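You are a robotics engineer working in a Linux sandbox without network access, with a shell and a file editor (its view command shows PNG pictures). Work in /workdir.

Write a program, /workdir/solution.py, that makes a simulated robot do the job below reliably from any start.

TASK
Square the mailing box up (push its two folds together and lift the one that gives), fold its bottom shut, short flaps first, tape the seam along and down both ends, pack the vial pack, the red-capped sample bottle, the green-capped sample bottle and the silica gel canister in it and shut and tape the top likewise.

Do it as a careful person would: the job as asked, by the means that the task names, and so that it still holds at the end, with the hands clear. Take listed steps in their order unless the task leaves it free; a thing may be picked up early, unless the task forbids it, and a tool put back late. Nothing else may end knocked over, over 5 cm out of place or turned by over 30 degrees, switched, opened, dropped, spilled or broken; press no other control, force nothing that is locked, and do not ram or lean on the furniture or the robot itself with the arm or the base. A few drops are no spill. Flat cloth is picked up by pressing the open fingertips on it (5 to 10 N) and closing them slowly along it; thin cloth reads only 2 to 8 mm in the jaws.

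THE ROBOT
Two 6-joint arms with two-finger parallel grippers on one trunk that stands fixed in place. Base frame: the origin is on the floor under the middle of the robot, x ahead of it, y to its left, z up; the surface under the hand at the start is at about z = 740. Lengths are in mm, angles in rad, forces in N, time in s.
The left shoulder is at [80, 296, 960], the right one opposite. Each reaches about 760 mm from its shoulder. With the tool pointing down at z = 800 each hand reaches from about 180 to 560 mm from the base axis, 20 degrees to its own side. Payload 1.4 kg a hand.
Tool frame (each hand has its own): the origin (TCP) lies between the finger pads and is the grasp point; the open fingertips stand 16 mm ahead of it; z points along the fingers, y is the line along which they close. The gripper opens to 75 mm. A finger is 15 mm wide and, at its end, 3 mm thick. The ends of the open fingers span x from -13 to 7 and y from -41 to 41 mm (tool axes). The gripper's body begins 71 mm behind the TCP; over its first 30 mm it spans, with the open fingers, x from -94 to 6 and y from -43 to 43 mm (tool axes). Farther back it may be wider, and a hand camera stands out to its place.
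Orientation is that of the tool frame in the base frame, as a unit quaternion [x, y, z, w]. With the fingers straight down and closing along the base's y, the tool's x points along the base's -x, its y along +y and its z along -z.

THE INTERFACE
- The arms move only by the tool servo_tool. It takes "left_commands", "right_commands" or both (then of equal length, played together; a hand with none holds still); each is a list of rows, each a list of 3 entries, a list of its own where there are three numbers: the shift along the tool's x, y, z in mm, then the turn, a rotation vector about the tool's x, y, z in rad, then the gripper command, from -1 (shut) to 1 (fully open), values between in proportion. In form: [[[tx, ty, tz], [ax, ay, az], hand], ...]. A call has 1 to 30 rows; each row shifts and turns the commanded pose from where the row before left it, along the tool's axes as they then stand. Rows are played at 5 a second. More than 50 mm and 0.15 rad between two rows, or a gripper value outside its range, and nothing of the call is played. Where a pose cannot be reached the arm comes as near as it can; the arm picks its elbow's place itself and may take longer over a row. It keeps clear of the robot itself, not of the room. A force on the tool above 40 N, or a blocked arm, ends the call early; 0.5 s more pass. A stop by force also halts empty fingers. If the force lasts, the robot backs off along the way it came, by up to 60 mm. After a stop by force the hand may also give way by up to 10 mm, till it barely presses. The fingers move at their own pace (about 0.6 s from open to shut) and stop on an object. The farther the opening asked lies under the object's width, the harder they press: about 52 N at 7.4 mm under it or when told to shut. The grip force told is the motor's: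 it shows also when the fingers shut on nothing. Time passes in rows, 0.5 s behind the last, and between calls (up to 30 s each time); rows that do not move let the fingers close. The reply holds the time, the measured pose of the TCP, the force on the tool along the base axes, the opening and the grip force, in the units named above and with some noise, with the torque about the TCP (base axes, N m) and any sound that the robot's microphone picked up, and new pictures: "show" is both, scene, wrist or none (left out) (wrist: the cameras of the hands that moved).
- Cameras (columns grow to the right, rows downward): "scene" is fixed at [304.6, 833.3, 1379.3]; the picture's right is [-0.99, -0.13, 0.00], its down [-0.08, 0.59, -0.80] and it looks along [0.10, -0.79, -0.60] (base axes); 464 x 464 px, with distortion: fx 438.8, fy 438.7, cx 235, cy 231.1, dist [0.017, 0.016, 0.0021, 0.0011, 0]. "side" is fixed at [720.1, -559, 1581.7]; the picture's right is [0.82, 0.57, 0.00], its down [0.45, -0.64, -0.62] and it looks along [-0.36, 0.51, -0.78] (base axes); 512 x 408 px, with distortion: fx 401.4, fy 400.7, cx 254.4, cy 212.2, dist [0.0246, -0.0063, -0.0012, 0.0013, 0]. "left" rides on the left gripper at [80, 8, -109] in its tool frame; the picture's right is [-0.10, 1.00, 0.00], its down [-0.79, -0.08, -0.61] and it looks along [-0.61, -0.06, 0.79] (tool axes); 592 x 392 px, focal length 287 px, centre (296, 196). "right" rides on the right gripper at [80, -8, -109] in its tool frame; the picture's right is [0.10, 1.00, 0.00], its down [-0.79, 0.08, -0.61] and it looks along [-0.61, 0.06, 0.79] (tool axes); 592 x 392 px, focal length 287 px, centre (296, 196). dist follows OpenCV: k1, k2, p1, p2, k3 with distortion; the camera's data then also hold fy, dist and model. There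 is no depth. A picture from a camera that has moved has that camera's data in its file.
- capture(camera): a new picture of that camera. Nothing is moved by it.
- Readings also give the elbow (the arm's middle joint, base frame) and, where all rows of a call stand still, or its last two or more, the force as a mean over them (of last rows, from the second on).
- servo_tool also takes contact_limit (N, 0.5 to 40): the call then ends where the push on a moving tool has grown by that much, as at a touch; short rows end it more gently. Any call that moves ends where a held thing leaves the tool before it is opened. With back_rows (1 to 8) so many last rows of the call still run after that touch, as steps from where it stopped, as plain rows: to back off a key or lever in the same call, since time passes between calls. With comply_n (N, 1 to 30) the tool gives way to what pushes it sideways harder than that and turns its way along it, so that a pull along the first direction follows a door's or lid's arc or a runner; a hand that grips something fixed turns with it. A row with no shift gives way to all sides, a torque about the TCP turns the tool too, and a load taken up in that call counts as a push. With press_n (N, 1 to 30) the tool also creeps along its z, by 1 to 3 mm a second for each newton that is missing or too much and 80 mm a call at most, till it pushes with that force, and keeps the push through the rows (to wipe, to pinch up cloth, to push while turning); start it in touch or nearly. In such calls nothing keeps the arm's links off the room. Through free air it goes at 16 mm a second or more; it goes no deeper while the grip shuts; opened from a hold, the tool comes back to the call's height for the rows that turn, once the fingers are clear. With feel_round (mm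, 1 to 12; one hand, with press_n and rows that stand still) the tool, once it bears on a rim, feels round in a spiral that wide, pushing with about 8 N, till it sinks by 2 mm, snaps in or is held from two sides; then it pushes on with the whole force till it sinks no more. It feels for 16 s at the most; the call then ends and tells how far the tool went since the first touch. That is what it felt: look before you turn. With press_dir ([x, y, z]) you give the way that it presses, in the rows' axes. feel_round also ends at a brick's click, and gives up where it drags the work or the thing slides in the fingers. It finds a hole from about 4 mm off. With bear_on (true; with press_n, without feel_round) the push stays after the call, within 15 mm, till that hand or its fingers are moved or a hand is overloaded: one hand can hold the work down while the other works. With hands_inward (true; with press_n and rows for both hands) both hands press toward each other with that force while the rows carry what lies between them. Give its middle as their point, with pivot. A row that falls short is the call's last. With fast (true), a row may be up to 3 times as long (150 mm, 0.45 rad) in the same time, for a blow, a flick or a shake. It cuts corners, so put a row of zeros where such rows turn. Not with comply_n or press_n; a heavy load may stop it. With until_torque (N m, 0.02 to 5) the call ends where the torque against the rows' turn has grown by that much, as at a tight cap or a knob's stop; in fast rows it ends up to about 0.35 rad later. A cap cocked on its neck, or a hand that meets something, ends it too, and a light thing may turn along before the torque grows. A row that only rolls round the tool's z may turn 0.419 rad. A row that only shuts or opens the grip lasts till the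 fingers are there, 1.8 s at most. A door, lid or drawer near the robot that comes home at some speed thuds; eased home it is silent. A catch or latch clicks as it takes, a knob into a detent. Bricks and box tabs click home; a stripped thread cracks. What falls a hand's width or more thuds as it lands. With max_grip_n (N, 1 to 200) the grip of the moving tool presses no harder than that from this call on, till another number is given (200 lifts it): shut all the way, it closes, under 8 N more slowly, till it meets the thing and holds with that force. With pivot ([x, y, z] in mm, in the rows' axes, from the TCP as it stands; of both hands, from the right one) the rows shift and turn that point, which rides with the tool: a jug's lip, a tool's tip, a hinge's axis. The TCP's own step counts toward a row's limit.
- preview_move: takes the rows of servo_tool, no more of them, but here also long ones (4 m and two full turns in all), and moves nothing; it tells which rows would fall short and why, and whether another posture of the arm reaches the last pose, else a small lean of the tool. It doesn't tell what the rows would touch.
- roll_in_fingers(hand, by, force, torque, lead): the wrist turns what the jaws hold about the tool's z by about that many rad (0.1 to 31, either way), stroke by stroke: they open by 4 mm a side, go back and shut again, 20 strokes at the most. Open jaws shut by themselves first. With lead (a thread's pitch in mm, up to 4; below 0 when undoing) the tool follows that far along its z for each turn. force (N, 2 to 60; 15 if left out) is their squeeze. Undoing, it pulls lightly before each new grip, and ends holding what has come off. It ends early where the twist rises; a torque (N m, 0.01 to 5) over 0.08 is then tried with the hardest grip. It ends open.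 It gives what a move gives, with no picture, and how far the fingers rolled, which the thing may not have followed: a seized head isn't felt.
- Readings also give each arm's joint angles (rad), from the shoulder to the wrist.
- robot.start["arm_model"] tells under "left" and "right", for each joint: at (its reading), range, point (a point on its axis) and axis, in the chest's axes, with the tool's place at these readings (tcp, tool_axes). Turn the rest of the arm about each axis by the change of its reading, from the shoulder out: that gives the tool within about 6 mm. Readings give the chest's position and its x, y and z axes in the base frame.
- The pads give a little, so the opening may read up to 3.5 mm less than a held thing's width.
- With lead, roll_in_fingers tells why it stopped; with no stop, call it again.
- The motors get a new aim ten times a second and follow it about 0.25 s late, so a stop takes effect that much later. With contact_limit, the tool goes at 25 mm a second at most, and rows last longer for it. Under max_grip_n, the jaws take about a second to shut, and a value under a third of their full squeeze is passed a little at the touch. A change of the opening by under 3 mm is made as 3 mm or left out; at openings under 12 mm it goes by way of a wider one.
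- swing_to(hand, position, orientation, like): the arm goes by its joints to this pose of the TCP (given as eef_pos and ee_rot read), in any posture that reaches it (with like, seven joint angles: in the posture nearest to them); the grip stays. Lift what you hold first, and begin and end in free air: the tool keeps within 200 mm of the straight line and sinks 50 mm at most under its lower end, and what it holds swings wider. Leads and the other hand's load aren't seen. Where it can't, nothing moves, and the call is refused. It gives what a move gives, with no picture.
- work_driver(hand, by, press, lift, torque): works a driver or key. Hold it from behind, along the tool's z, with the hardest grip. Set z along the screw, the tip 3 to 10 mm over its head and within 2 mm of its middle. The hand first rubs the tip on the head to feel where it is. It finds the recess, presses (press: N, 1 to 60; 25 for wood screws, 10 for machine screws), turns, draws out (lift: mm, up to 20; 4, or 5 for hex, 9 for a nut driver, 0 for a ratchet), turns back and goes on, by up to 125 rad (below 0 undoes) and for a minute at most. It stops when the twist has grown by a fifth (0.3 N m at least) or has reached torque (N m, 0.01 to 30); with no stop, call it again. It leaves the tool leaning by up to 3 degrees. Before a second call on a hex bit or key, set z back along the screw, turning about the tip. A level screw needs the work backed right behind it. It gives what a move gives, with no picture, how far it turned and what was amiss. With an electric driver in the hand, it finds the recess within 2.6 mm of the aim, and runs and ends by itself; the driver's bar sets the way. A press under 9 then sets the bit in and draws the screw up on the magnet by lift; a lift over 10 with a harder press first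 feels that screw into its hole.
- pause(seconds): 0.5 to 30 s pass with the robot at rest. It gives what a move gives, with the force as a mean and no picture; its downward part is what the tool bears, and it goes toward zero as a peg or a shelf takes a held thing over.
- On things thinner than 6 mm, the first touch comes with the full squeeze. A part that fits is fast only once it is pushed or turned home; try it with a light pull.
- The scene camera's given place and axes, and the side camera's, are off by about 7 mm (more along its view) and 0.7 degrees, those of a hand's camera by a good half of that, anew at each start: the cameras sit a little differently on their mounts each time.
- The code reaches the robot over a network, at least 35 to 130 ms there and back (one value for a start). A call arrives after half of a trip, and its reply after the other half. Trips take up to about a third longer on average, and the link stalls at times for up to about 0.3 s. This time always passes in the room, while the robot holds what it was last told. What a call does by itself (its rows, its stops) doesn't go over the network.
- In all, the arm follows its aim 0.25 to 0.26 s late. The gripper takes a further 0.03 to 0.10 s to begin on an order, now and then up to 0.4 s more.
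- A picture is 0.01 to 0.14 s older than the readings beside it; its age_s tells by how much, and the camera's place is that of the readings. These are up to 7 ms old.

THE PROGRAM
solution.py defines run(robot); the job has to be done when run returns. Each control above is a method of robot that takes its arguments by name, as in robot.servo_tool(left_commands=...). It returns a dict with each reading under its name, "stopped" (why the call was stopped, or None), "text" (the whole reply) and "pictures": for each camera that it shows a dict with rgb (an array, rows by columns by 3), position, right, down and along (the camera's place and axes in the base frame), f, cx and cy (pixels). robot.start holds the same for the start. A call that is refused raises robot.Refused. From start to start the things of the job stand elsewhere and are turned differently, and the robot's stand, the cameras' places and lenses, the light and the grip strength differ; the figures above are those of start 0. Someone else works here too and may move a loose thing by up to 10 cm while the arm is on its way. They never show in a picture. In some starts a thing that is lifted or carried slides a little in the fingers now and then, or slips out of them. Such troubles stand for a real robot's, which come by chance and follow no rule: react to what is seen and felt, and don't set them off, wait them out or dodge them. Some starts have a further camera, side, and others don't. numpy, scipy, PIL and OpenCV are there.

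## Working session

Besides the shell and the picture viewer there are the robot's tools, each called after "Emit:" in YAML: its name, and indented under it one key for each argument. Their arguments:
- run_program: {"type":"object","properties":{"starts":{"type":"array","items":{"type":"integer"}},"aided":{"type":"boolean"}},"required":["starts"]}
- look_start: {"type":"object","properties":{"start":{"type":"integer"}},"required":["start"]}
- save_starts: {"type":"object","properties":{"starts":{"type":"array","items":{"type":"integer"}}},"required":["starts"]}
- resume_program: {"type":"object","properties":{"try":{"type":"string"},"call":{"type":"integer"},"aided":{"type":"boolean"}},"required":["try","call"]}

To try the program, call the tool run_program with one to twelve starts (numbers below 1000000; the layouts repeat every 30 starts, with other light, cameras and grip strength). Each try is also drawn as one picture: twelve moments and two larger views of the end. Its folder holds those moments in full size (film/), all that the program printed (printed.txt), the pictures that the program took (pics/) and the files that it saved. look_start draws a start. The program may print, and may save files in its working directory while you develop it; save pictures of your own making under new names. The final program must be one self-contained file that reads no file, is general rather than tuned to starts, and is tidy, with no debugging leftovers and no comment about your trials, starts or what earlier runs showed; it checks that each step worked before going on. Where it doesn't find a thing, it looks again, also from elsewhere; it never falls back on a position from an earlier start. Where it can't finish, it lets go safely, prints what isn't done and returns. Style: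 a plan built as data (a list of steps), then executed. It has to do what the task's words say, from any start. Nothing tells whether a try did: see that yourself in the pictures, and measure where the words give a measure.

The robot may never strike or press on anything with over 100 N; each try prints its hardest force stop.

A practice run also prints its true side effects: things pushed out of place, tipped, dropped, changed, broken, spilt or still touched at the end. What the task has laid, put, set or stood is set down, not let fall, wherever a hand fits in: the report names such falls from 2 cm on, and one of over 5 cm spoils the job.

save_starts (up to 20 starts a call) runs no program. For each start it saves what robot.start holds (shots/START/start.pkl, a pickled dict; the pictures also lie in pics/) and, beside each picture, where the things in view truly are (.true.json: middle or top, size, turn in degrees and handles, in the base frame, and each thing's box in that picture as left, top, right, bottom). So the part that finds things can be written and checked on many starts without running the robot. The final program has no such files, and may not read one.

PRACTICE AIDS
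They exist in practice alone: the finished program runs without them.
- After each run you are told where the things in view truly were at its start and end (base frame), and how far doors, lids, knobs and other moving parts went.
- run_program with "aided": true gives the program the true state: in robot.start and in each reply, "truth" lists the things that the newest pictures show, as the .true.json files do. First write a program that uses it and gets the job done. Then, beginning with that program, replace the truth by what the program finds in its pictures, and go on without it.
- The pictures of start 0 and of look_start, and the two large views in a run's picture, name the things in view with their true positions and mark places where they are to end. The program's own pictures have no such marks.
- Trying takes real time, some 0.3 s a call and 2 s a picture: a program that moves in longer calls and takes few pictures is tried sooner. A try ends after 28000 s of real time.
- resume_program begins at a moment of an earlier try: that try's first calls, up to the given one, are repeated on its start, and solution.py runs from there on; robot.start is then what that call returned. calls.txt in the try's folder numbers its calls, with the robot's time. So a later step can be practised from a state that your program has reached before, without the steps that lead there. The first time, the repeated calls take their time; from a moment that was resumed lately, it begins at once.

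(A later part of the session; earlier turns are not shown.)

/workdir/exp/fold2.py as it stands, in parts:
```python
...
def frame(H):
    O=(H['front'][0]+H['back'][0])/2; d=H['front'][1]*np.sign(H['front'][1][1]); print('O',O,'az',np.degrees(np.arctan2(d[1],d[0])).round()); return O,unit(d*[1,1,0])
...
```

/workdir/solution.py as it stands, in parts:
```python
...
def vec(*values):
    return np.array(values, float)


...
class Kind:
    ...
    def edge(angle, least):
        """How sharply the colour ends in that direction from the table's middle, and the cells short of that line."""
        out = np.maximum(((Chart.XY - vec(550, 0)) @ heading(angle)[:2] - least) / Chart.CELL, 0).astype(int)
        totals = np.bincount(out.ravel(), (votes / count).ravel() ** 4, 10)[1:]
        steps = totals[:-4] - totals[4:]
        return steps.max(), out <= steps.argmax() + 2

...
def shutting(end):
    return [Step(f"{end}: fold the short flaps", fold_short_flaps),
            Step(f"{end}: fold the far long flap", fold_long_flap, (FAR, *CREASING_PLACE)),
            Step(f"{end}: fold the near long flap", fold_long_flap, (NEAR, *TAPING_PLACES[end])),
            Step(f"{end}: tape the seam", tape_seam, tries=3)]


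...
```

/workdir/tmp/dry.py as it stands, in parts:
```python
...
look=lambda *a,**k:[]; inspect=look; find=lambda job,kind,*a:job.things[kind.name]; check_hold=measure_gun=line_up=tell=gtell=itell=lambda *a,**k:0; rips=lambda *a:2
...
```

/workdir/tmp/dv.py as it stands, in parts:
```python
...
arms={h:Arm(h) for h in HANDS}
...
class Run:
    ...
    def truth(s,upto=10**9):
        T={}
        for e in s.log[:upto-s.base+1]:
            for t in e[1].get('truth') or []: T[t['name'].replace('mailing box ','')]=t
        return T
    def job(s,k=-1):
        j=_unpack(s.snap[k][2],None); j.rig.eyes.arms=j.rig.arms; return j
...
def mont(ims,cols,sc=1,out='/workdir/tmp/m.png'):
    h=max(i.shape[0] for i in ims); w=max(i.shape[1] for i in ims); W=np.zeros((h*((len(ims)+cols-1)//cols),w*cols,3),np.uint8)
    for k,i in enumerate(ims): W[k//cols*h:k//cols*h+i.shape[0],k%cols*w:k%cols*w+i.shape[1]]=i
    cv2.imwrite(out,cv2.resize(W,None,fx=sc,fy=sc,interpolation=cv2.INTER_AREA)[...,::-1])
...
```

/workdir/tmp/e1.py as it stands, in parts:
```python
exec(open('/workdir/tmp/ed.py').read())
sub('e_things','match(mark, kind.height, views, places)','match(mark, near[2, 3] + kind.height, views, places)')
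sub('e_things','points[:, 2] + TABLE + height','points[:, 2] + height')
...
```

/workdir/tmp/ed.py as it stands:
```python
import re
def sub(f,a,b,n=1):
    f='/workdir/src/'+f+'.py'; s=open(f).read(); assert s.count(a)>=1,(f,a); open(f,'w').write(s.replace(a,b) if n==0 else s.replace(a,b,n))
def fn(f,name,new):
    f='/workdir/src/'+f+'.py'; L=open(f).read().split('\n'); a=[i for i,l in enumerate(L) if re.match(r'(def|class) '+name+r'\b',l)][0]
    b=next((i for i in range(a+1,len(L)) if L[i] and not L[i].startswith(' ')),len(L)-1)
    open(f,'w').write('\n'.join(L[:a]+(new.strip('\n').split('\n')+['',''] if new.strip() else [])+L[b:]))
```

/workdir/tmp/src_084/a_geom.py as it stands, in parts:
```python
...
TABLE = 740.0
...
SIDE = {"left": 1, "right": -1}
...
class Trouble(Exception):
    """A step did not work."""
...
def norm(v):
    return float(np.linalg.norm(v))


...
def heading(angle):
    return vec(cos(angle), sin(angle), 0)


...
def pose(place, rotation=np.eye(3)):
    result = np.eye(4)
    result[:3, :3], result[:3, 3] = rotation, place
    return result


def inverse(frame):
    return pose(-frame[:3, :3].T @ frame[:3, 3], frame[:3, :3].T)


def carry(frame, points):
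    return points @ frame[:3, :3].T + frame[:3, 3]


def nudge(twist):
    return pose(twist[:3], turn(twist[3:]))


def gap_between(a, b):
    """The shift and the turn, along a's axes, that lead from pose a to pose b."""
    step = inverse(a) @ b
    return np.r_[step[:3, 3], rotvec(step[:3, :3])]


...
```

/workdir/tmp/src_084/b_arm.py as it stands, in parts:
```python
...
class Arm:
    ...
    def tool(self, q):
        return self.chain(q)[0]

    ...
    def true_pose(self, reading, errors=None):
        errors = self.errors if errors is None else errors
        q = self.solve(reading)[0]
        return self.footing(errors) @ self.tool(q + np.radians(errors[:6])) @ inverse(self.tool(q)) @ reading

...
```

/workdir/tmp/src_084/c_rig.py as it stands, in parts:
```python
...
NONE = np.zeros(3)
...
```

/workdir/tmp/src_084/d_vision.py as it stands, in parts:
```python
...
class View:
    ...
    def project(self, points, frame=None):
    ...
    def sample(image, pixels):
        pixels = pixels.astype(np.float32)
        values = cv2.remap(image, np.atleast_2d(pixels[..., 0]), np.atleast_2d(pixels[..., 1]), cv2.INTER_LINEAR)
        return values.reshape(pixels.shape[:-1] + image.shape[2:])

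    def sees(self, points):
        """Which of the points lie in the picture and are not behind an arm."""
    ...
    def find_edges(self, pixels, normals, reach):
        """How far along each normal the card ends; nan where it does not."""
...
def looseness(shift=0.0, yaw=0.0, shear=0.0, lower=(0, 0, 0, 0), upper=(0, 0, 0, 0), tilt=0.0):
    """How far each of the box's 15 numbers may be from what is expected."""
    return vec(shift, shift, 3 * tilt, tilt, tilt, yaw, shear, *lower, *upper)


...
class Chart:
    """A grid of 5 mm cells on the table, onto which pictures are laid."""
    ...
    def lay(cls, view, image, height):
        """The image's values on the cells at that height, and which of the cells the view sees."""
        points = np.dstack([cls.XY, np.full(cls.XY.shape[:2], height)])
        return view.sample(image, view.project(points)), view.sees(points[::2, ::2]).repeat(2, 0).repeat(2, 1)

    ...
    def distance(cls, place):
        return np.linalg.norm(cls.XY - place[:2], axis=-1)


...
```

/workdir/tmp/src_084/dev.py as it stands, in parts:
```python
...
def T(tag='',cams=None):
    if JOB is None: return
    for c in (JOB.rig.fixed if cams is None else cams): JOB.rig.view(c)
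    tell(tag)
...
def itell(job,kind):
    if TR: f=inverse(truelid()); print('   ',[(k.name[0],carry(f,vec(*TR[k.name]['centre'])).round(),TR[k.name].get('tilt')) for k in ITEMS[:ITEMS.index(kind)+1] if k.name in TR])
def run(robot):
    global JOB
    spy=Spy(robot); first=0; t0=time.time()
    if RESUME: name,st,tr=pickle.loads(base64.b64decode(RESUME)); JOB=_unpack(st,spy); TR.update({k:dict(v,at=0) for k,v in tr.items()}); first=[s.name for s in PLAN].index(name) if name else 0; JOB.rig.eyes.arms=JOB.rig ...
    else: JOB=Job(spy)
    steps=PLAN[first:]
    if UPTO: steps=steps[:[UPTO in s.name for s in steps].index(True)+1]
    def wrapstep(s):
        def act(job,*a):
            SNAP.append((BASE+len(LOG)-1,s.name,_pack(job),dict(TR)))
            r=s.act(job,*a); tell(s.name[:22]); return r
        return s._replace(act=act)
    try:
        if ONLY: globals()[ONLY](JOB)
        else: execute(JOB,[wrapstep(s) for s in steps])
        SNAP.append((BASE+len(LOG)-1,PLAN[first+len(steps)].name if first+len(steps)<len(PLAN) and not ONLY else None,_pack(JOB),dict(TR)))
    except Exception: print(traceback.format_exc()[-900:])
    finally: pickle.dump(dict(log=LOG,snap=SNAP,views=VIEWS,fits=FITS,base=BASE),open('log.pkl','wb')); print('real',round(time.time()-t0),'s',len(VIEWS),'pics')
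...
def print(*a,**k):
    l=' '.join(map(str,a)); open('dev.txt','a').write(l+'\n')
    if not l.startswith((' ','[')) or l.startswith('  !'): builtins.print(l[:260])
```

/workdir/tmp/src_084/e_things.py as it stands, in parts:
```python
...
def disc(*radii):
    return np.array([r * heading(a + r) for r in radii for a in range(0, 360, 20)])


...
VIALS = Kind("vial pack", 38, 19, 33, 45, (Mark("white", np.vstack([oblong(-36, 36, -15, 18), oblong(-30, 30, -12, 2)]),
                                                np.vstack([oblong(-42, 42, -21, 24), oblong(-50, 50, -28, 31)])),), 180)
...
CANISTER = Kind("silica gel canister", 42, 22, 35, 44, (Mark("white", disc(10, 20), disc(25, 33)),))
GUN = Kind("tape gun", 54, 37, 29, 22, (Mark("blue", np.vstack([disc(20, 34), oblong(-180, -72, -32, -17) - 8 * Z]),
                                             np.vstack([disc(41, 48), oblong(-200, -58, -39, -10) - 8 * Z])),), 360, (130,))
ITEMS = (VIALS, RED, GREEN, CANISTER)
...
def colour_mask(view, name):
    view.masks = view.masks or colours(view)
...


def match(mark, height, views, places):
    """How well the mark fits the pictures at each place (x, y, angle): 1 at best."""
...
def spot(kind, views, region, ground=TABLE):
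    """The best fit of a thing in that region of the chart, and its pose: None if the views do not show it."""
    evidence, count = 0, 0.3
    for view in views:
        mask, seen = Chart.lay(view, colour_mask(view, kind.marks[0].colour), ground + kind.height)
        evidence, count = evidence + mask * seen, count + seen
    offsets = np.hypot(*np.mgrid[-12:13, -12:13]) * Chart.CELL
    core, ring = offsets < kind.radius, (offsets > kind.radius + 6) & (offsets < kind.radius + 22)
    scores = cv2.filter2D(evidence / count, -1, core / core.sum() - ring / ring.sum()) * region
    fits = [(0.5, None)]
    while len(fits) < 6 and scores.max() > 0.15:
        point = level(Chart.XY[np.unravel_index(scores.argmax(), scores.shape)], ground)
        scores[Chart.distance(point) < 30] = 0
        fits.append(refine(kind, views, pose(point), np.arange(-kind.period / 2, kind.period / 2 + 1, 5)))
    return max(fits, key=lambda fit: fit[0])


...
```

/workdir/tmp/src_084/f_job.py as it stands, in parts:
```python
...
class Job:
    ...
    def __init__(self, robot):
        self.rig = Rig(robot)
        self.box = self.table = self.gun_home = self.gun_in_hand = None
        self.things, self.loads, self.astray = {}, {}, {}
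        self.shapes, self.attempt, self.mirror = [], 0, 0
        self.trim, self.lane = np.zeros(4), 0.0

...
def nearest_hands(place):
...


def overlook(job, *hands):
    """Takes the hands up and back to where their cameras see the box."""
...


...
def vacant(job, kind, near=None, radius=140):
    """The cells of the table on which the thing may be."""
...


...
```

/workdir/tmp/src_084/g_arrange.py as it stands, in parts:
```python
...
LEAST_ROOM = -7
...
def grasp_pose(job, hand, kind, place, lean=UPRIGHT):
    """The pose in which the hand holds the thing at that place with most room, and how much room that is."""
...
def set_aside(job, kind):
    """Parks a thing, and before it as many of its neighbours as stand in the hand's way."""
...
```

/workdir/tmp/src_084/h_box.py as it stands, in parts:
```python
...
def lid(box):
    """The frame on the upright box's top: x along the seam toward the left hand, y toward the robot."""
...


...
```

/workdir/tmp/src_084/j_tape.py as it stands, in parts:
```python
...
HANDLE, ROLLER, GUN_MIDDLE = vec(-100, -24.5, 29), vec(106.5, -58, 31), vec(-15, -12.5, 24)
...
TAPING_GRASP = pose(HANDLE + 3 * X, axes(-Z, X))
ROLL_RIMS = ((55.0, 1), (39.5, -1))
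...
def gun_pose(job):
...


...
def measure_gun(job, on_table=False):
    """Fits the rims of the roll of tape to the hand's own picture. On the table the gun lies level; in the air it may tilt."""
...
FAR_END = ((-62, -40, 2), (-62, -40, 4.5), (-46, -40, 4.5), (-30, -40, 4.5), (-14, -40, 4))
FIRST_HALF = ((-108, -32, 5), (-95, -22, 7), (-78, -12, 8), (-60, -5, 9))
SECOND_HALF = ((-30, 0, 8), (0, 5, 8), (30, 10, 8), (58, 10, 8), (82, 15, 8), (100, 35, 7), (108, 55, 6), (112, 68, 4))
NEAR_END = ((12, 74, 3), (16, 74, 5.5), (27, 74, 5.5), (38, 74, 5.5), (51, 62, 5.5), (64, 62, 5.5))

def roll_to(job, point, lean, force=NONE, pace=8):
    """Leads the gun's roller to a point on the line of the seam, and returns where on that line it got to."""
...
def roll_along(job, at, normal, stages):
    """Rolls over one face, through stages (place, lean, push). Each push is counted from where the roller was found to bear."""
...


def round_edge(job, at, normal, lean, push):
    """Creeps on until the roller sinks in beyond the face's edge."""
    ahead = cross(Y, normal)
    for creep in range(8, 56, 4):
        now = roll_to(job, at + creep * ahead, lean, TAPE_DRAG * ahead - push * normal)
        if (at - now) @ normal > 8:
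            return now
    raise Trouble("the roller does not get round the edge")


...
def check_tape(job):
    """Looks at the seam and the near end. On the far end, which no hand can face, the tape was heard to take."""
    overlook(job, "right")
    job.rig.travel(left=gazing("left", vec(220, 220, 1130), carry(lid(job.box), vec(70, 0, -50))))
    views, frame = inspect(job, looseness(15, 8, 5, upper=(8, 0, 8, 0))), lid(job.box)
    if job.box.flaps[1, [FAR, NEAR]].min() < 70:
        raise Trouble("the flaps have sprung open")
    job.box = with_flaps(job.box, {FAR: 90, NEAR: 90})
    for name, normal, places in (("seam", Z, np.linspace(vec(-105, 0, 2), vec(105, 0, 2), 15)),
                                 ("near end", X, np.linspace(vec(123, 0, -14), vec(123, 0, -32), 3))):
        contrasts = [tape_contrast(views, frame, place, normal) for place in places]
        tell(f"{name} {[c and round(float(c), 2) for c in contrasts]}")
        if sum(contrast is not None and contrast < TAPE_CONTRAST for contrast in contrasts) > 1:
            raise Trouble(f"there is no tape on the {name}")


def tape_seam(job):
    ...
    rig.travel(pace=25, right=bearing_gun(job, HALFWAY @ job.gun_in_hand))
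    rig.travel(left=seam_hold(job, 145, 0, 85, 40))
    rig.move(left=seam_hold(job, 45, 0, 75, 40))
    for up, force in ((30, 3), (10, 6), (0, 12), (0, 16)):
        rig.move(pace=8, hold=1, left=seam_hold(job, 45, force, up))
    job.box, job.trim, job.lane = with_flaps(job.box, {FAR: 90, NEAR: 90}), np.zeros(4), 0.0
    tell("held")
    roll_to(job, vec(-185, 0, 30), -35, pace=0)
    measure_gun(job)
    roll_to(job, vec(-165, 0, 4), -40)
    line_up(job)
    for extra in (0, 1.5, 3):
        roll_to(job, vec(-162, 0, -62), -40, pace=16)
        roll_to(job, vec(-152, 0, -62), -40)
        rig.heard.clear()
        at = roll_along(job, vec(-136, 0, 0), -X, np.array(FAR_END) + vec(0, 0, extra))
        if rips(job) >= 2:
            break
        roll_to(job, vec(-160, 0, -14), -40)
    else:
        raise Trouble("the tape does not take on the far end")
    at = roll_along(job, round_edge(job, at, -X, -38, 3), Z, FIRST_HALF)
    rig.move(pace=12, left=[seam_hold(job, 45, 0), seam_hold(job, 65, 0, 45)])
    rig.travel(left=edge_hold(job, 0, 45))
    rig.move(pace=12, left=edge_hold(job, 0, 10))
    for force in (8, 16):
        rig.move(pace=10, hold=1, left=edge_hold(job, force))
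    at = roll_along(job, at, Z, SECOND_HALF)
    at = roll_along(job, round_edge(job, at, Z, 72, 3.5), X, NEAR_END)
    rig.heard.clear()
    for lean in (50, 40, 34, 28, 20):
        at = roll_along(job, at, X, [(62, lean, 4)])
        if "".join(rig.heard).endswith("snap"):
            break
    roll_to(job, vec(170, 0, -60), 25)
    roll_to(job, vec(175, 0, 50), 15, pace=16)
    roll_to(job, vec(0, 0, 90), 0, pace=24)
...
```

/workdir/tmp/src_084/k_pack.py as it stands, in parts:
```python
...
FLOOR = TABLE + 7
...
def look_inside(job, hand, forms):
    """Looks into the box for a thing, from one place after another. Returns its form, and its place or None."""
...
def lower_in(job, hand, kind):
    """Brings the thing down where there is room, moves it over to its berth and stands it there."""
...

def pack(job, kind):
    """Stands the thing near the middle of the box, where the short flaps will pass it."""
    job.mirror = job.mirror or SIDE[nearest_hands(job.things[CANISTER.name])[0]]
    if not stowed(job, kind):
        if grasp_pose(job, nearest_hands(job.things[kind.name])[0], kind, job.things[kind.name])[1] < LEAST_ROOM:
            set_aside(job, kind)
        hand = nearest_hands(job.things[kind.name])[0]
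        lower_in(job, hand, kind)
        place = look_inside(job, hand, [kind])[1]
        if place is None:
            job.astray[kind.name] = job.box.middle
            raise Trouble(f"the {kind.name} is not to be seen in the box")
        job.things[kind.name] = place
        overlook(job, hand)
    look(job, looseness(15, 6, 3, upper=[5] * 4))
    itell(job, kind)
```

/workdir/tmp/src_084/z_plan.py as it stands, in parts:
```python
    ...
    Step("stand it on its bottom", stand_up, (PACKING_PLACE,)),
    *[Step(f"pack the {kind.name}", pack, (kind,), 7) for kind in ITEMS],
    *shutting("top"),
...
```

```bash
cd /workdir; python3 - <<'E'
import glob,re
import numpy as np
for d in sorted(glob.glob('runs/08[04]_*')):
    L=open(d+'/dev.txt').read().split('\n'); o=d[5:].replace('_start',':').ljust(8)
    for i,l in enumerate(L):
        if l.startswith('  -185 30'):
            blk=[]
            for m in L[i:]:
                if m.startswith('  ') : blk.append(m)
                elif 'lane' not in m: break
            P=[]
            for m in blk:
                g=re.match(r'\s+(\S+) (\S+) (\S+) (\S+) (\S+) \[([^]]*)\] \[([^]]*)\] l(\S+) sk(\S+) ti(\S+)',m)
                if g: P.append(([float(x) for x in g.groups()[:5]],[float(x) for x in g[6].split()],[float(x) for x in g[7].split()],float(g[10])))
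            f=lambda a,l:[p for p in P if p[0][0]==a and p[0][2]==l]
            try:
                a,b,c=f(82,15)[0],f(100,35)[0],f(112,68)[0]; e=[p for p in P if p[0][2]==-38]
                o+=f" | y{P[0][2][1]:4.0f} top z{e[-1][2][2]:3.0f} lead {a[1][0]-82:2.0f} {b[1][0]-100:2.0f} x{c[1][0]:4.0f}/{c[2][0]:4.0f} z{c[2][2]:3.0f} n{len([p for p in P if p[0][2]==72])}"
            except Exception as ex: o+=f' | y{P[0][2][1]:4.0f} --'
    print(o)
E
```

```text
080:51   | y  -6 top z 14 lead 10 11 x 121/ 117 z 14 n1 | y  -2 top z 13 lead 10 12 x 134/ 138 z -9 n1
080:57   | y  -0 top z 14 lead 12 12 x 121/ 118 z 15 n1 | y  -1 top z 13 lead 10 12 x 133/ 135 z -7 n1
080:59   | y   1 top z 15 lead 10 12 x 135/ 136 z -4 n1
080:61   | y   2 top z 13 lead 13 12 x 123/ 119 z 15 n1 | y  -3 top z 13 lead 10 15 x 135/ 136 z -7 n1
080:62   | y   0 top z 14 lead  8 11 x 122/ 118 z 14 n1 | y  -2 top z 13 lead 11 13 x 136/ 137 z -6 n1
080:64   | y   3 top z 15 lead 10 10 x 121/ 117 z 15 n1 | y  -5 top z 16 lead 10 14 x 136/ 135 z -8 n1
080:65   | y  -1 top z 13 lead 13 15 x 136/ 137 z -4 n1 | y  -7 top z 13 lead 14 15 x 137/ 138 z-37 n1
080:66   | y   1 top z 15 lead 10 12 x 123/ 117 z 15 n1 | y  -2 top z 14 lead 11 14 x 135/ 136 z -7 n1
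080:68   | y  -1 top z 13 lead 11 10 x 121/ 117 z 15 n1 | y  -4 top z 12 lead 14 14 x 137/ 137 z -8 n1
080:70   | y   0 top z 17 lead 11 13 x 122/ 118 z 15 n1 | y  -4 top z 14 lead 11 14 x 135/ 136 z-34 n1
080:71   | y   3 top z 19 lead  9 11 x 120/ 117 z 13 n1 | y -16 top z 14 lead 11 12 x 122/ 120 z 14 n1
080:72   | y  -4 top z 16 lead 12 14 x 123/ 121 z 14 n1 | y  -8 top z 13 lead 13 19 x 135/ 136 z -8 n1
084:103  | y -14 top z 15 lead 13 13 x 137/ 137 z -4 n1 | y  -6 top z 15 lead 13 14 x 137/ 139 z -6 n1
084:105  | y  -2 top z 13 lead 13 12 x 121/ 119 z 13 n1 | y  -0 top z 12 lead 10 14 x 135/ 136 z-30 n1
084:106  | y  -0 top z 15 lead 11 11 x 132/ 136 z -7 n1 | y  -6 top z 13 lead 12 16 x 134/ 136 z-30 n1
084:107  | y   2 top z 13 lead 10 10 x 120/ 120 z 14 n1 | y  -3 top z 14 lead  8 11 x 132/ 135 z -6 n1
084:108  | y  -2 top z 13 lead 13 12 x 121/ 119 z 15 n1 | y   1 top z 14 lead 12 15 x 134/ 136 z -8 n1
084:109  | y   0 top z 14 lead 13 10 x 121/ 120 z 14 n1 | y  -4 top z 14 lead  9 12 x 132/ 136 z -9 n1 | y  -1 top z 14 lead 12 16 x 134/ 135 z-10 n1
084:110  | y  -0 top z 16 lead 11 13 x 135/ 136 z-10 n1 | y  -5 top z 14 lead 12 15 x 135/ 136 z-41 n1
084:112  | y   6 top z 13 lead 11 11 x 123/ 122 z 14 n1 | y   2 top z 13 lead 11 11 x 133/ 135 z -7 n1
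084:113  | y   0 top z 14 lead  8 11 x 122/ 120 z 15 n1 | y  -4 top z 12 lead 12 13 x 137/ 136 z -7 n1
084:114  | y   1 top z 13 lead  8 11 x 123/ 120 z 15 n1 | y   1 top z 13 lead  7 10 x 119/ 119 z 14 n1
084:116  | y  -1 top z 15 lead 12 10 x 132/ 137 z -6 n1 | y -94 top z 24 lead 17 19 x 144/ 147 z-77 n12 | y-141 -- | y  -5 top z 13 lead 12 14 x 130/ 138 z-40 n1
084:97   | y  -5 top z 15 lead 12 14 x 124/ 119 z 16 n1 | y  -9 top z 15 lead 14 14 x 137/ 138 z -5 n1
```

```bash
cd /workdir; for s in 110 108; do awk '/top: fold the near/{f=1} f&&/^  82 /{g=1} g{print} g&&/^  170 /{exit}' runs/084_start$s/dev.txt | cut -c1-100; echo; done
```

```text
  82 9 15 2 -8 [94. -7.  8.] [90. -0. 14.] l15 sk-0 ti1 r
  100 8 35 2 -7 [115. -11.   9.] [111.  -3.  15.] l35 sk-0 ti1 r
  108 9 55 2 -6 [138.  -9. -17.] [139.  -2. -15.] l51 sk-1 ti2 
  112 -17 68 2 -4 [135. -11. -41.] [136.  -4. -41.] l66 sk-0 ti1 
  143 -41 72 2 -4 [161. -11. -53.] [161.  -2. -53.] l71 sk2 ti-0 
  161 -12 74 -3 -2 [145.  13. -15.] [145.  17. -15.] l82 sk6 ti2 
  145 -16 74 -6 -2 [131.   4. -16.] [137.   9. -16.] l79 sk3 ti2 
  131 -27 74 -6 -2 [130.  -8. -29.] [137.  -3. -30.] l75 sk-0 ti1 r
  130 -38 74 -6 -2 [130. -11. -36.] [136.  -7. -36.] l74 sk-1 ti-0 
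  130 -51 62 -6 -2 [130. -12. -46.] [136.  -8. -44.] l64 sk-1 ti-0 r
  130 -64 62 -6 -2 [130. -10. -55.] [137.  -5. -54.] l63 sk-1 ti1 s
  130 -62 50 -4 -2 [132. -10. -60.] [138.  -4. -58.] l49 sk-0 ti1 
  132 -62 40 -4 -2 [132.  -9. -60.] [138.  -1. -58.] l40 sk-0 ti2 s
  170 -60 25 0 0 [172.  -6. -56.] [176.   3. -54.] l24 sk-0 ti2 

  82 7 15 2 -8 [94. -8.  7.] [91.  2. 14.] l14 sk-0 ti2 r
  100 7 35 2 -7 [115. -11.   8.] [110.  -3.  13.] l35 sk1 ti1 r
  108 8 55 2 -6 [121. -11.   8.] [118.  -3.  14.] l56 sk1 ti1 
  112 8 68 2 -4 [134.  -9. -12.] [136.  -1.  -8.] l66 sk-0 ti2 
  142 -12 72 2 -4 [160.  -6. -37.] [160.  -0. -34.] l70 sk2 ti1 
  160 -12 74 -3 -2 [147.  11. -16.] [148.  19. -13.] l80 sk7 ti2 
  147 -16 74 -6 -2 [133.   5. -18.] [137.  12. -16.] l79 sk4 ti2 
  133 -27 74 -6 -2 [131.  -9. -31.] [136.  -2. -29.] l75 sk0 ti1 r
  131 -38 74 -6 -2 [131. -11. -40.] [136.  -4. -37.] l74 sk0 ti-0 
  131 -51 62 -6 -2 [132. -11. -49.] [137.  -3. -45.] l63 sk0 ti1 r
  132 -64 62 -6 -2 [132.  -9. -58.] [136.  -3. -54.] l63 sk0 ti1 s
  132 -62 50 -4 -2 [134. -10. -63.] [138.  -3. -59.] l49 sk1 ti1 
  134 -62 40 -4 -2 [135. -10. -62.] [138.  -1. -58.] l40 sk1 ti2 s
  170 -60 25 0 0 [174. -11. -58.] [172.  -3. -53.] l25 sk1 ti1 
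```

```bash
cd /workdir; python3 - <<'E'
exec(open('/workdir/tmp/ed.py').read())
fn('j_tape','measure_gun','''def measure_gun(job, on_table=False):
    """Fits the rims of the roll of tape to the hand's own picture. On the table the gun lies level; in the air it may tilt."""
    rig, view = job.rig, job.rig.view("right")
    ways = np.array([heading(angle) for angle in range(110, 251, 2)])
    rims = np.vstack([ways * radius + GUN.height * Z for radius, _ in ROLL_RIMS])
    outward = np.vstack([ways * sign for _, sign in ROLL_RIMS])
    freedoms = np.eye(6)[[0, 1, 2 if on_table else 4]]

    def moved(gun, twist):
        return gun @ pose(HANDLE) @ nudge(twist) @ pose(-HANDLE)

    def fit(tilt):
        gun = moved(gun_pose(job), np.r_[NONE, tilt * Y])
        for reach in (60, 40, 20, 10, 5, 4):
            pixels = view.project(carry(gun, rims))
            normals = view.project(carry(gun, rims + outward)) - pixels
            normals /= np.linalg.norm(normals, axis=1, keepdims=True)
            offsets = view.find_edges(pixels, normals, reach)
            found = np.isfinite(offsets) & (pixels[:, 1] > 5)
            if found.sum() < 25:
                return 0, gun
            rates = np.array([((view.project(carry(moved(gun, f * 0.01), rims)) - pixels) * normals).sum(1) / 0.01 for f in freedoms]).T
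            gun = moved(gun, np.linalg.lstsq(rates[found], offsets[found], rcond=None)[0] @ freedoms)
        return (np.abs(offsets[found]) < 2.5).sum(), gun

    tilts = [np.degrees(gun_pose(job)[2, 0])] if on_table else (0, 15, 30, 45, -15)
    count, gun = max(map(fit, tilts), key=lambda found: found[0])
    tell(f"gun {count} {gap_between(gun_pose(job) @ pose(HANDLE), gun @ pose(HANDLE))}")
    if count < 20:
        raise Trouble("the gun does not sit in the hand as it should")
    job.gun_in_hand = inverse(rig.tool("right")) @ gun
''')
E
cat > tmp/t5.py <<'E'
exec(open('/workdir/tmp/dv.py').read())
tell=lambda s: print('   ',s,end='')
for r in sys.argv[1:]:
    R=Run(r); j=R.job(3); ims=[]
    for n in sorted(R.V):
        v=R.V[n]
        if v[1]=='right' and 15<v[3]<28:
            view=R.view(n); j.rig.view=lambda h:view; j.rig.tool=lambda h:j.rig.arms[h].true_pose(view.reading); j.gun_in_hand=inverse(TAPING_GRASP)
            print(r,n,end=''); 
            try: measure_gun(j,j.rig.tool('right')[2,3]<790)
            except Trouble as e: print(e,end='')
            print(); ims.append(view.rgb)
mont(ims,5,.4)
E
python3 tmp/t5.py 84:97 84:116
```

```text
84:97 213    gun 50 [ 1.9  1.   5.8 -0.  -0.1 -0. ]
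84:97 223    gun 102 [ 0.4  1.4  0.6 -0.  -0.4 -0. ]
84:97 266    gun 110 [-1.1  2.4  5.9 -0.   3.3 -0. ]
84:97 468    gun 51 [ 1.2  2.8  4.1 -0.  -0.1  0. ]
84:97 478    gun 108 [-0.9  3.   0.8  0.   1.  -0. ]
84:97 521    gun 111 [-0.5  2.4  0.7  0.   0.7 -0. ]
84:116 223    gun 76 [-1.4  3.7  3.  -0.   0.1  0. ]
84:116 233    gun 102 [-2.6  2.8  6.3  0.   4.1 -0. ]
84:116 276    gun 110 [-2.   2.6  6.1  0.   3.4 -0. ]
84:116 484    gun 79 [-0.9  3.   2.8 -0.   0.3  0. ]
84:116 494    gun 23 [ 3.1 -0.6  0.7 -0.  23.7  0. ]
84:116 572    gun 84 [ 1.5  3.5  4.3  0.  -0.1 -0. ]
84:116 582    gun 0 [11.  -9.8 -0.6 -0.   7.4  0. ]the gun does not sit in the hand as it should
84:116 619    gun 77 [ 1.7  3.   3.8 -0.   0.   0. ]
84:116 629    gun 98 [1.3 2.3 5.1 0.  1.9 0. ]
84:116 673    gun 76 [ 8.2  2.4 -0.1  0.  -3.2  0. ]
```

View /workdir/tmp/m.png

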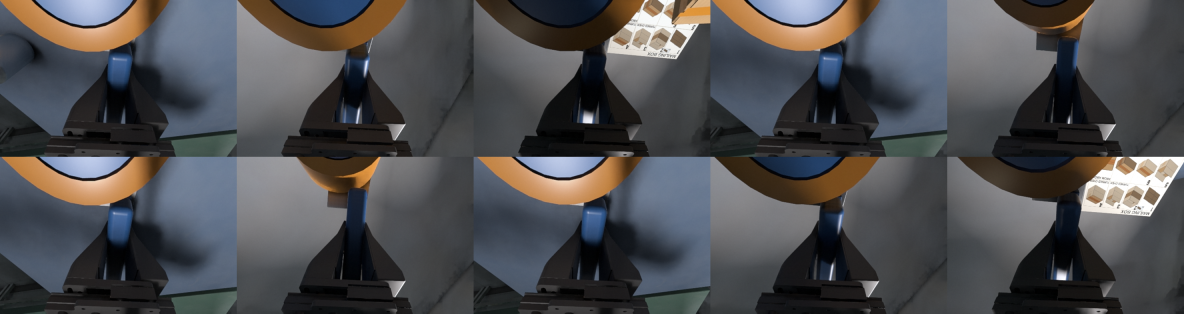

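```bash
cd /workdir; cp tmp/src_084/j_tape.py src/j_tape.py; python3 - <<'E'
exec(open('/workdir/tmp/ed.py').read())
fn('j_tape','round_edge','''def round_edge(job, at, normal, stages):
    """Rolls on, through as many of the stages as it takes, until the roller sinks in beyond the face's edge."""
    for stage in stages:
        now = roll_along(job, at, normal, [stage])
        if (at - now) @ normal > 8:
            return now
    raise Trouble("the roller does not get round the edge")
''')
sub('j_tape','''FIRST_HALF =''','''FAR_EDGE = tuple((place, -38, 3) for place in range(-2, 46, 4))
FIRST_HALF =''')
sub('j_tape',''', (82, 15, 8), (100, 35, 7), (108, 55, 6), (112, 68, 4))
''',''', (80, 15, 8))
NEAR_EDGE = ((97, 35, 7), (104, 55, 5.5), (110, 68, 3.5), *[(place, 72, 3) for place in range(120, 170, 5)])
''')
sub('j_tape','round_edge(job, at, -X, -38, 3)','round_edge(job, at, -X, FAR_EDGE)')
sub('j_tape','round_edge(job, at, Z, 72, 3.5)','round_edge(job, at, Z, NEAR_EDGE)')
sub('j_tape','.min() < 70:','.min() < 58:')
sub('j_tape','''    measure_gun(job)
    roll_to(job, vec(-165, 0, 4), -40)
''','''    measure_gun(job)
    if norm(gap_between(TAPING_GRASP, inverse(job.gun_in_hand))[3:]) > 15 + 4 * job.attempt:
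        raise Trouble("the gun has turned in the fingers")
    roll_to(job, vec(-165, 0, 4), -40)
''')
sub('z_plan','tape_seam, tries=3)','tape_seam, tries=5)')
E
python3 - <<'E'
s=open('/workdir/bd').read()
s=s.replace("if 'final' not in A:","if 'final' in A:\n    import re\n    s=re.sub(r'(?m)^ +[gi]?tell\\(.*\\n','',s).rstrip()+'\\n'\nelse:")
open('/workdir/bd','w').write(s)
E
./bd final; grep -n "tell(" solution.py; python3 -m pyflakes solution.py 2>&1 | head; awk 'length>135' solution.py | wc -l; wc solution.py
python3 - <<'E'
exec(open('/workdir/tmp/dv.py').read())
import glob
for s in (28,58):
    print(glob.glob(f'/workdir/shots/{s}'), glob.glob(f'/workdir/runs/*_start{s}'))
E
```

```text
python3.13: No module named pyflakes
11
 2074 12747 99115 solution.py
['/workdir/shots/28'] ['/workdir/runs/065_start28']
[] ['/workdir/runs/079_start58']
```

```bash
cd /workdir; python3 - <<'E'
exec(open('/workdir/tmp/dv.py').read())
R=Run('79:58'); T=R.truth()
for k,t in T.items():
    if 'flap' not in k and 'wall' not in k: print(k,t.get('centre'),t.get('yaw'))
print(open(R.d+'/dev.txt').read()[:500])
ns=sorted(R.V); print([(n,R.V[n][1]) for n in ns[:18]])
vs=[R.view(n) for n in ns[:16]]
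# top-down mosaic
xs,ys=np.meshgrid(np.arange(900,-200,-2.),np.arange(800,-800,-2.),indexing='ij'); P=np.dstack([xs,ys,np.full(xs.shape,742.)])
L=[]
for v in vs:
    seen=v.sees(P[::5,::5].reshape(-1,3)).reshape(P[::5,::5].shape[:2]).repeat(5,0).repeat(5,1)&((P-v.frame[:3,3])@v.frame[:3,2]>30)
    im=v.sample(v.rgb,v.project(P)).astype(float); im[~seen]=np.nan; L.append(im)
im=np.nan_to_num(np.nanmedian(L,0)).astype(np.uint8).copy()
for x in range(-200,901,100):
    for y in range(-800,801,100): cv2.circle(im,((800-y)//2,(900-x)//2),2,(255,255,0),-1)
cv2.rectangle(im,((800-440)//2,(900-160)//2),((800+440)//2,(900+120)//2),(255,0,0),1)
mont([im,cv2.resize(vs[0].rgb,(550,550))],2,.85)
E
```

```text
mailing box [249.0, -208.0, 742.0] -140.0
vial pack [472.0, 11.0, 759.0] -5.0
inside None -140.0
red-capped sample bottle [61.0, -519.0, 775.0] -11.0
green-capped sample bottle [503.0, -173.0, 775.0] -50.0
silica gel canister [356.0, -2.0, 761.0] 9.0
packing leaflet [460.0, -456.0, 873.0] -128.0
find the box and the things: the pictures of the flat box do not agree
find the box and the things: the pictures of the flat box do not agree
find the box and the things: the pictures of the flat box do not agree
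find the box and the things: the pictures of the flat box do not agree
Not done: find the box and the things; make room: vial pack; make room: red-capped sample bottle; make room: green-capped sample bottle; make room: silica gel canister; slide the flat box into reach; lay the tape gun
[(2, 'scene'), (3, 'side'), (4, 'left'), (5, 'right'), (8, 'left'), (9, 'right'), (12, 'left'), (13, 'right'), (16, 'left'), (17, 'right'), (20, 'left'), (21, 'right'), (24, 'left'), (25, 'right'), (28, 'left'), (29, 'right'), (37, 'scene'), (38, 'side')]<stdin>:14: RuntimeWarning: All-NaN slice encountered
```

View /workdir/tmp/m.png

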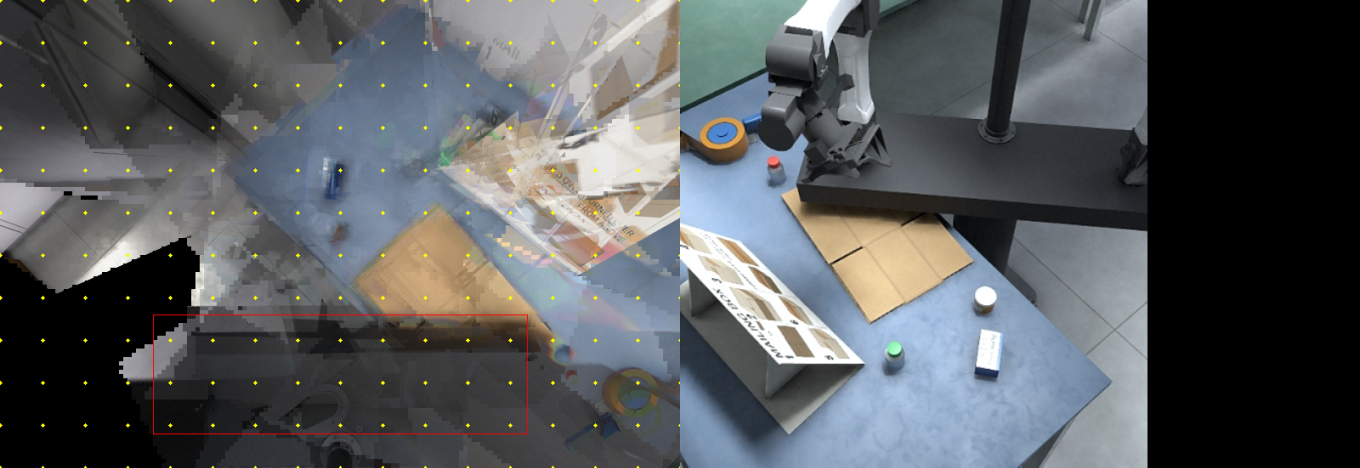

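```bash
cd /workdir; python3 - <<'E'
exec(open('/workdir/tmp/ed.py').read())
fn('k_pack','stowed','')
fn('k_pack','pack','''def pack(job, kind):
    """Stands the thing near the middle of the box, where the short flaps will pass it."""
    job.mirror = job.mirror or SIDE[nearest_hands(job.things[CANISTER.name])[0]]
    if kind.name not in job.packed:
        if grasp_pose(job, nearest_hands(job.things[kind.name])[0], kind, job.things[kind.name])[1] < LEAST_ROOM:
            set_aside(job, kind)
        hand = nearest_hands(job.things[kind.name])[0]
        lower_in(job, hand, kind)
        place = look_inside(job, hand, [kind])[1]
        if place is None:
            job.astray[kind.name] = job.box.middle
            raise Trouble(f"the {kind.name} is not to be seen in the box")
        job.things[kind.name] = place
        job.packed.add(kind.name)
        overlook(job, hand)
    look(job, looseness(15, 6, 3, upper=[5] * 4))
    itell(job, kind)
''')
sub('f_job','self.things, self.loads, self.astray = {}, {}, {}','self.things, self.loads, self.astray, self.packed = {}, {}, {}, set()')
E
sed -i 's/dict(loads={},shapes=\[\],astray={},mirror=0)/dict(loads={},shapes=[],astray={},mirror=0,packed=set())/' src/dev.py tmp/dry.py
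grep -h -B0 "inside" runs/084_*/dev.txt | sed 's/box \[.*//; s/\[[0-9]* t[0-9]*\] inside//' | paste - - - - | sed 's/  */ /g' | cut -c1-170; for s in 97 103 105 106; do grep "('v'" runs/084_start$s/dev.txt | tail -1 | sed 's/array//g; s/  */ /g'; done
```

```text
 0 38 [ -4. -55.5] 	--	 0 70 [ 12.3 -11.7] 	--
 0 70 [17.5 33. ] 	--	 0 42 [-20.7 9.5] 	--
 0 38 [ -4.4 -53.1] 	--	 0 70 [ 12.7 -12.7] 	--
 0 70 [14.1 36.8] 	--	 0 42 [-20.7 14. ] 	--
 0 38 [ -3.2 -53.9] 	--	 0 70 [ 13.3 -12.4] 	--
 0 70 [12.6 32.9] 	--	 0 42 [-20.1 12.3] 	--
 0 38 [ -5.6 -54.7] 	--	 0 70 [ 13. -13.] 	--
 0 70 [17.7 37.2] 	--	 0 42 [-20.9 16.4] 	--
 0 38 [ -6.8 -54.4] 	--	 0 70 [14.1 -9.7] 	--
 0 70 [15.3 33.9] 	--	 0 42 [-21.7 12. ] 	--
 0 38 [ -6.7 -49.6] 	--	 0 70 [15.6 -8.6] 	--
 0 70 [15.8 30.7] 	--	 0 42 [-21.4 10.9] 	--
 0 38 [ -4.9 -48.6] 	--	 0 70 [ 14.8 -11.5] 	--
 0 70 [17. 33.8] 	--	 0 42 [-19. 12.7] 	--
 0 38 [ -5.4 -47.2] 	--	 0 70 [ 12.8 -10.7] 	--
 0 70 [11.1 36.5] 	--	 0 42 [-18.7 -47.5] 	--
 0 38 [ -4.5 -54.5] 	--	 0 70 [ 12.5 -11.4] 	--
 0 70 [17.2 34.8] 	--	 0 42 [-20.9 13.3] 	--
 0 38 [ -5.7 -46.2] 	--	 0 70 [ 15. -10.] 	--
 0 70 [16.8 35.5] 	--	 0 42 [-20. 15.5] 	--
 0 38 [ -6.5 -45.3] 	--	 0 70 [ 12.2 -10. ] 	--
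 0 70 [16.1 34.7] 	--	 0 42 [-21.2 11.6] 	--
 0 38 [ -4.5 -53.4] 	--	 0 70 [ 12.7 -11.3] 	--
 0 70 [15.2 36.3] 	--	 0 42 [-21.5 15.3] 	
 [('v', ([ 2., -51., -78.]), 0), ('r', ([ 19., -10., -64.]), 8), ('g', ([ 16., 37., -66.]), 0), ('s', ([-22., 16., -78.]), 6)]
 [('v', ([ 2., -54., -76.]), 0), ('r', ([ 15., -13., -64.]), 0), ('g', ([ 16., 32., -64.]), 0), ('s', ([-21., 10., -76.]), 6)]
 [('v', ([ -1., -53., -76.]), 0), ('r', ([ 19., -12., -62.]), 7), ('g', ([ 15., 38., -64.]), 0), ('s', ([-20., 15., -76.]), 6)]
 [('v', ([ 6., -53., -78.]), 3), ('r', ([ 19., -11., -62.]), 7), ('g', ([ 16., 37., -64.]), 0), ('s', ([-18., 12., -76.]), 6)]
```

```bash
cd /workdir; python3 - <<'E'
exec(open('/workdir/tmp/ed.py').read())
sub('e_things','''    return max(fits, key=lambda fit: fit[0])
''','''    return max((fit for fit in fits if fit[1] is None or region[Chart.distance(fit[1][:3, 3]) < 8].any()), key=lambda fit: fit[0])
''')
E
cat > tmp/t6.py <<'E'
exec(open('/workdir/tmp/dv.py').read())
import re
ims=[]
for r in sys.argv[1:]:
    R=Run(r); ns=[int(x) for x in re.findall(r'\[(\d+) t\d+\] inside',open(R.d+'/dev.txt').read())]; names=[s[1] for s in R.snap]; o=r
    for k,n in zip(ITEMS,ns):
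        j=R.job(names.index('pack the '+k.name)); v=R.view(n); f,p=spot(k,[v],vacant(j,k,j.box.middle,130),FLOOR-2)
        o+=f" {k.name[0]} {f:.2f} {p is not None and carry(inverse(lid(j.box)),p[:3,3])[:2].round()}"
    print(o); ims.append(v.rgb[:260,150:450])
mont(ims,6,.7)
E
python3 tmp/t6.py 84:97 84:103 84:105 84:106 84:107 84:108 84:109 84:110 84:112 84:113 84:114 84:116
```

```text
84:97 v 0.92 [ -5. -53.] r 1.00 [ 13. -11.] g 0.90 [15. 36.] s 1.00 [-21.  15.]
84:103 v 0.85 [ -4. -56.] r 0.99 [ 12. -12.] g 0.95 [17. 33.] s 1.00 [-21.   9.]
84:105 v 0.92 [ -4. -53.] r 1.00 [ 13. -13.] g 0.99 [14. 37.] s 1.00 [-21.  14.]
84:106 v 0.89 [ -3. -54.] r 1.00 [ 13. -12.] g 0.96 [13. 33.] s 0.98 [-20.  12.]
84:107 v 0.91 [ -6. -55.] r 0.97 [ 13. -13.] g 0.96 [18. 37.] s 0.97 [-21.  16.]
84:108 v 0.91 [ -7. -54.] r 1.00 [ 14. -10.] g 1.00 [15. 34.] s 1.00 [-22.  12.]
84:109 v 0.85 [ -7. -50.] r 1.00 [16. -9.] g 0.99 [16. 31.] s 0.98 [-21.  11.]
84:110 v 0.82 [ -5. -49.] r 0.99 [ 15. -12.] g 0.92 [17. 34.] s 1.00 [-19.  13.]
84:112 v 0.90 [ -5. -47.] r 0.99 [ 13. -11.] g 1.00 [11. 36.] s 0.50 [-21.  14.]
84:113 v 0.90 [ -5. -55.] r 1.00 [ 12. -11.] g 0.86 [17. 35.] s 1.00 [-21.  13.]
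84:114 v 0.83 [ -6. -46.] r 1.00 [ 15. -10.] g 1.00 [17. 36.] s 1.00 [-20.  15.]
84:116 v 0.85 [ -6. -45.] r 1.00 [ 12. -10.] g 1.00 [16. 35.] s 1.00 [-21.  12.]
```

View /workdir/tmp/m.png

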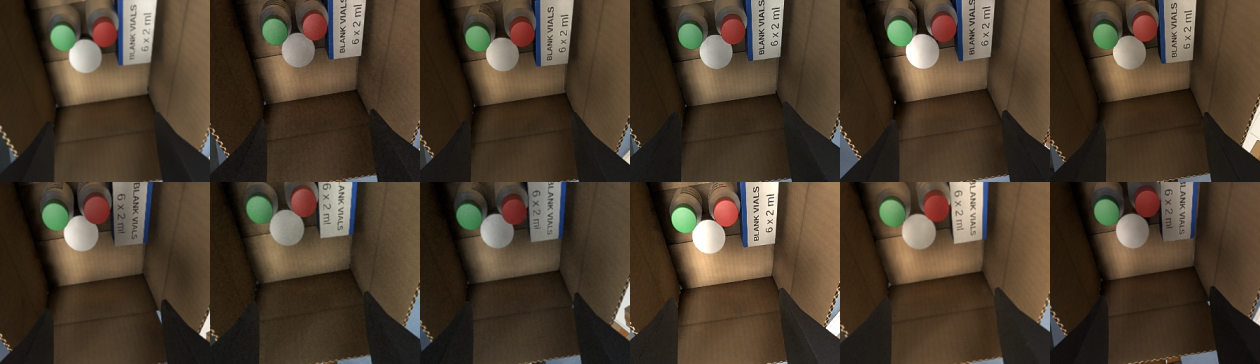

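```bash
cd /workdir; cat > tmp/t7.py <<'E'
exec(open('/workdir/tmp/dv.py').read())
import re
for d in sorted(glob.glob('/workdir/runs/08[04]_*')):
    r=d.split('/')[-1][1:].replace('_start',':'); R=Run(r); ns=[int(x) for x in re.findall(r'\[(\d+) t\d+\] inside',open(R.d+'/dev.txt').read())]
    if len(ns)<4: continue
    o=r.ljust(7)
    for k,n in ((VIALS,ns[0]),(CANISTER,ns[-1])):
        v=R.view(n); t=R.truth(n+3)[k.name]; p=vec(*t['centre']); p[2]+=k.height/2
        red,green,blue=np.moveaxis(v.colour+6,2,0); cool=np.log(blue/red)
        laid,seen=Chart.lay(v,np.dstack([cool,green]),TABLE); laid=laid[seen&(laid[...,0]>-.03)&(np.abs(Chart.XY-vec(470,0))<vec(140,480)).all(-1)]
        px=v.project(p+disc(6,12)); c=np.median(v.sample(v.colour+6,px),0)
        o+=f" | n{len(laid):4d} "+(f"tint {np.median(laid[:,0]):.2f} L{np.median(laid[:,1]):3.0f}" if len(laid)>20 else '-'*14)+f" cool {np.log(c[2]/c[0]):5.2f} g{c[1]:3.0f} m{v.sample(colour_mask(v,'white'),px).mean():.1f}"
    print(o)
E
python3 tmp/t7.py
```

```text
80:51   | n  95 tint 0.17 L119 cool -0.18 g181 m1.0 | n 114 tint 0.16 L113 cool -0.19 g137 m1.0
80:57   | n  82 tint 0.19 L106 cool -0.17 g166 m1.0 | n 124 tint 0.12 L113 cool -0.14 g158 m1.0
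80:61   | n 104 tint 0.20 L120 cool -0.17 g186 m1.0 | n 138 tint 0.16 L127 cool -0.16 g170 m1.0
80:62   | n  75 tint 0.14 L121 cool -0.19 g172 m1.0 | n 101 tint 0.13 L123 cool -0.17 g169 m1.0
80:64   | n  98 tint 0.16 L110 cool -0.19 g139 m0.9 | n 113 tint 0.14 L132 cool -0.16 g186 m1.0
80:65   | n  59 tint 0.24 L 61 cool -0.24 g149 m0.9 | n  67 tint 0.11 L 66 cool -0.20 g181 m1.0
80:66   | n  73 tint 0.20 L101 cool -0.13 g185 m0.9 | n 108 tint 0.13 L110 cool -0.14 g141 m1.0
80:68   | n  95 tint 0.18 L 86 cool -0.17 g141 m1.0 | n 115 tint 0.18 L101 cool -0.17 g128 m1.0
80:70   | n  84 tint 0.22 L 74 cool -0.16 g124 m0.8 | n 122 tint 0.14 L110 cool -0.11 g170 m1.0
80:71   | n  81 tint 0.16 L122 cool -0.21 g166 m1.0 | n  91 tint 0.12 L119 cool -0.20 g134 m1.0
80:72   | n  82 tint 0.10 L101 cool -0.25 g172 m1.0 | n  84 tint 0.09 L112 cool -0.27 g118 m1.0
84:103  | n 116 tint 0.23 L122 cool -0.13 g180 m1.0 | n 144 tint 0.18 L127 cool -0.12 g143 m1.0
84:105  | n  94 tint 0.21 L 81 cool -0.15 g160 m1.0 | n 125 tint 0.15 L122 cool -0.15 g140 m1.0
84:106  | n 100 tint 0.30 L 97 cool -0.08 g169 m1.0 | n 136 tint 0.19 L117 cool -0.08 g148 m1.0
84:107  | n  70 tint 0.25 L 58 cool -0.16 g141 m1.0 | n 125 tint 0.09 L134 cool -0.12 g185 m1.0
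84:108  | n  87 tint 0.18 L100 cool -0.20 g165 m1.0 | n 105 tint 0.16 L107 cool -0.19 g152 m1.0
84:109  | n  89 tint 0.22 L 87 cool -0.15 g120 m1.0 | n 119 tint 0.12 L132 cool -0.10 g187 m1.0
84:110  | n 105 tint 0.25 L119 cool -0.08 g208 m0.9 | n 143 tint 0.18 L122 cool -0.09 g148 m1.0
84:112  | n 131 tint 0.27 L 95 cool -0.04 g147 m1.0 | n 203 tint 0.15 L106 cool -0.03 g146 m0.2
84:113  | n  89 tint 0.18 L143 cool -0.16 g209 m0.9 | n 145 tint 0.05 L170 cool -0.08 g256 m1.0
84:114  | n  87 tint 0.16 L114 cool -0.21 g181 m1.0 | n  95 tint 0.15 L129 cool -0.19 g172 m1.0
84:116  | n  88 tint 0.21 L111 cool -0.17 g156 m1.0 | n 135 tint 0.10 L117 cool -0.15 g145 m1.0
84:97   | n 102 tint 0.24 L126 cool -0.10 g209 m1.0 | n 147 tint 0.17 L151 cool -0.07 g192 m1.0
```

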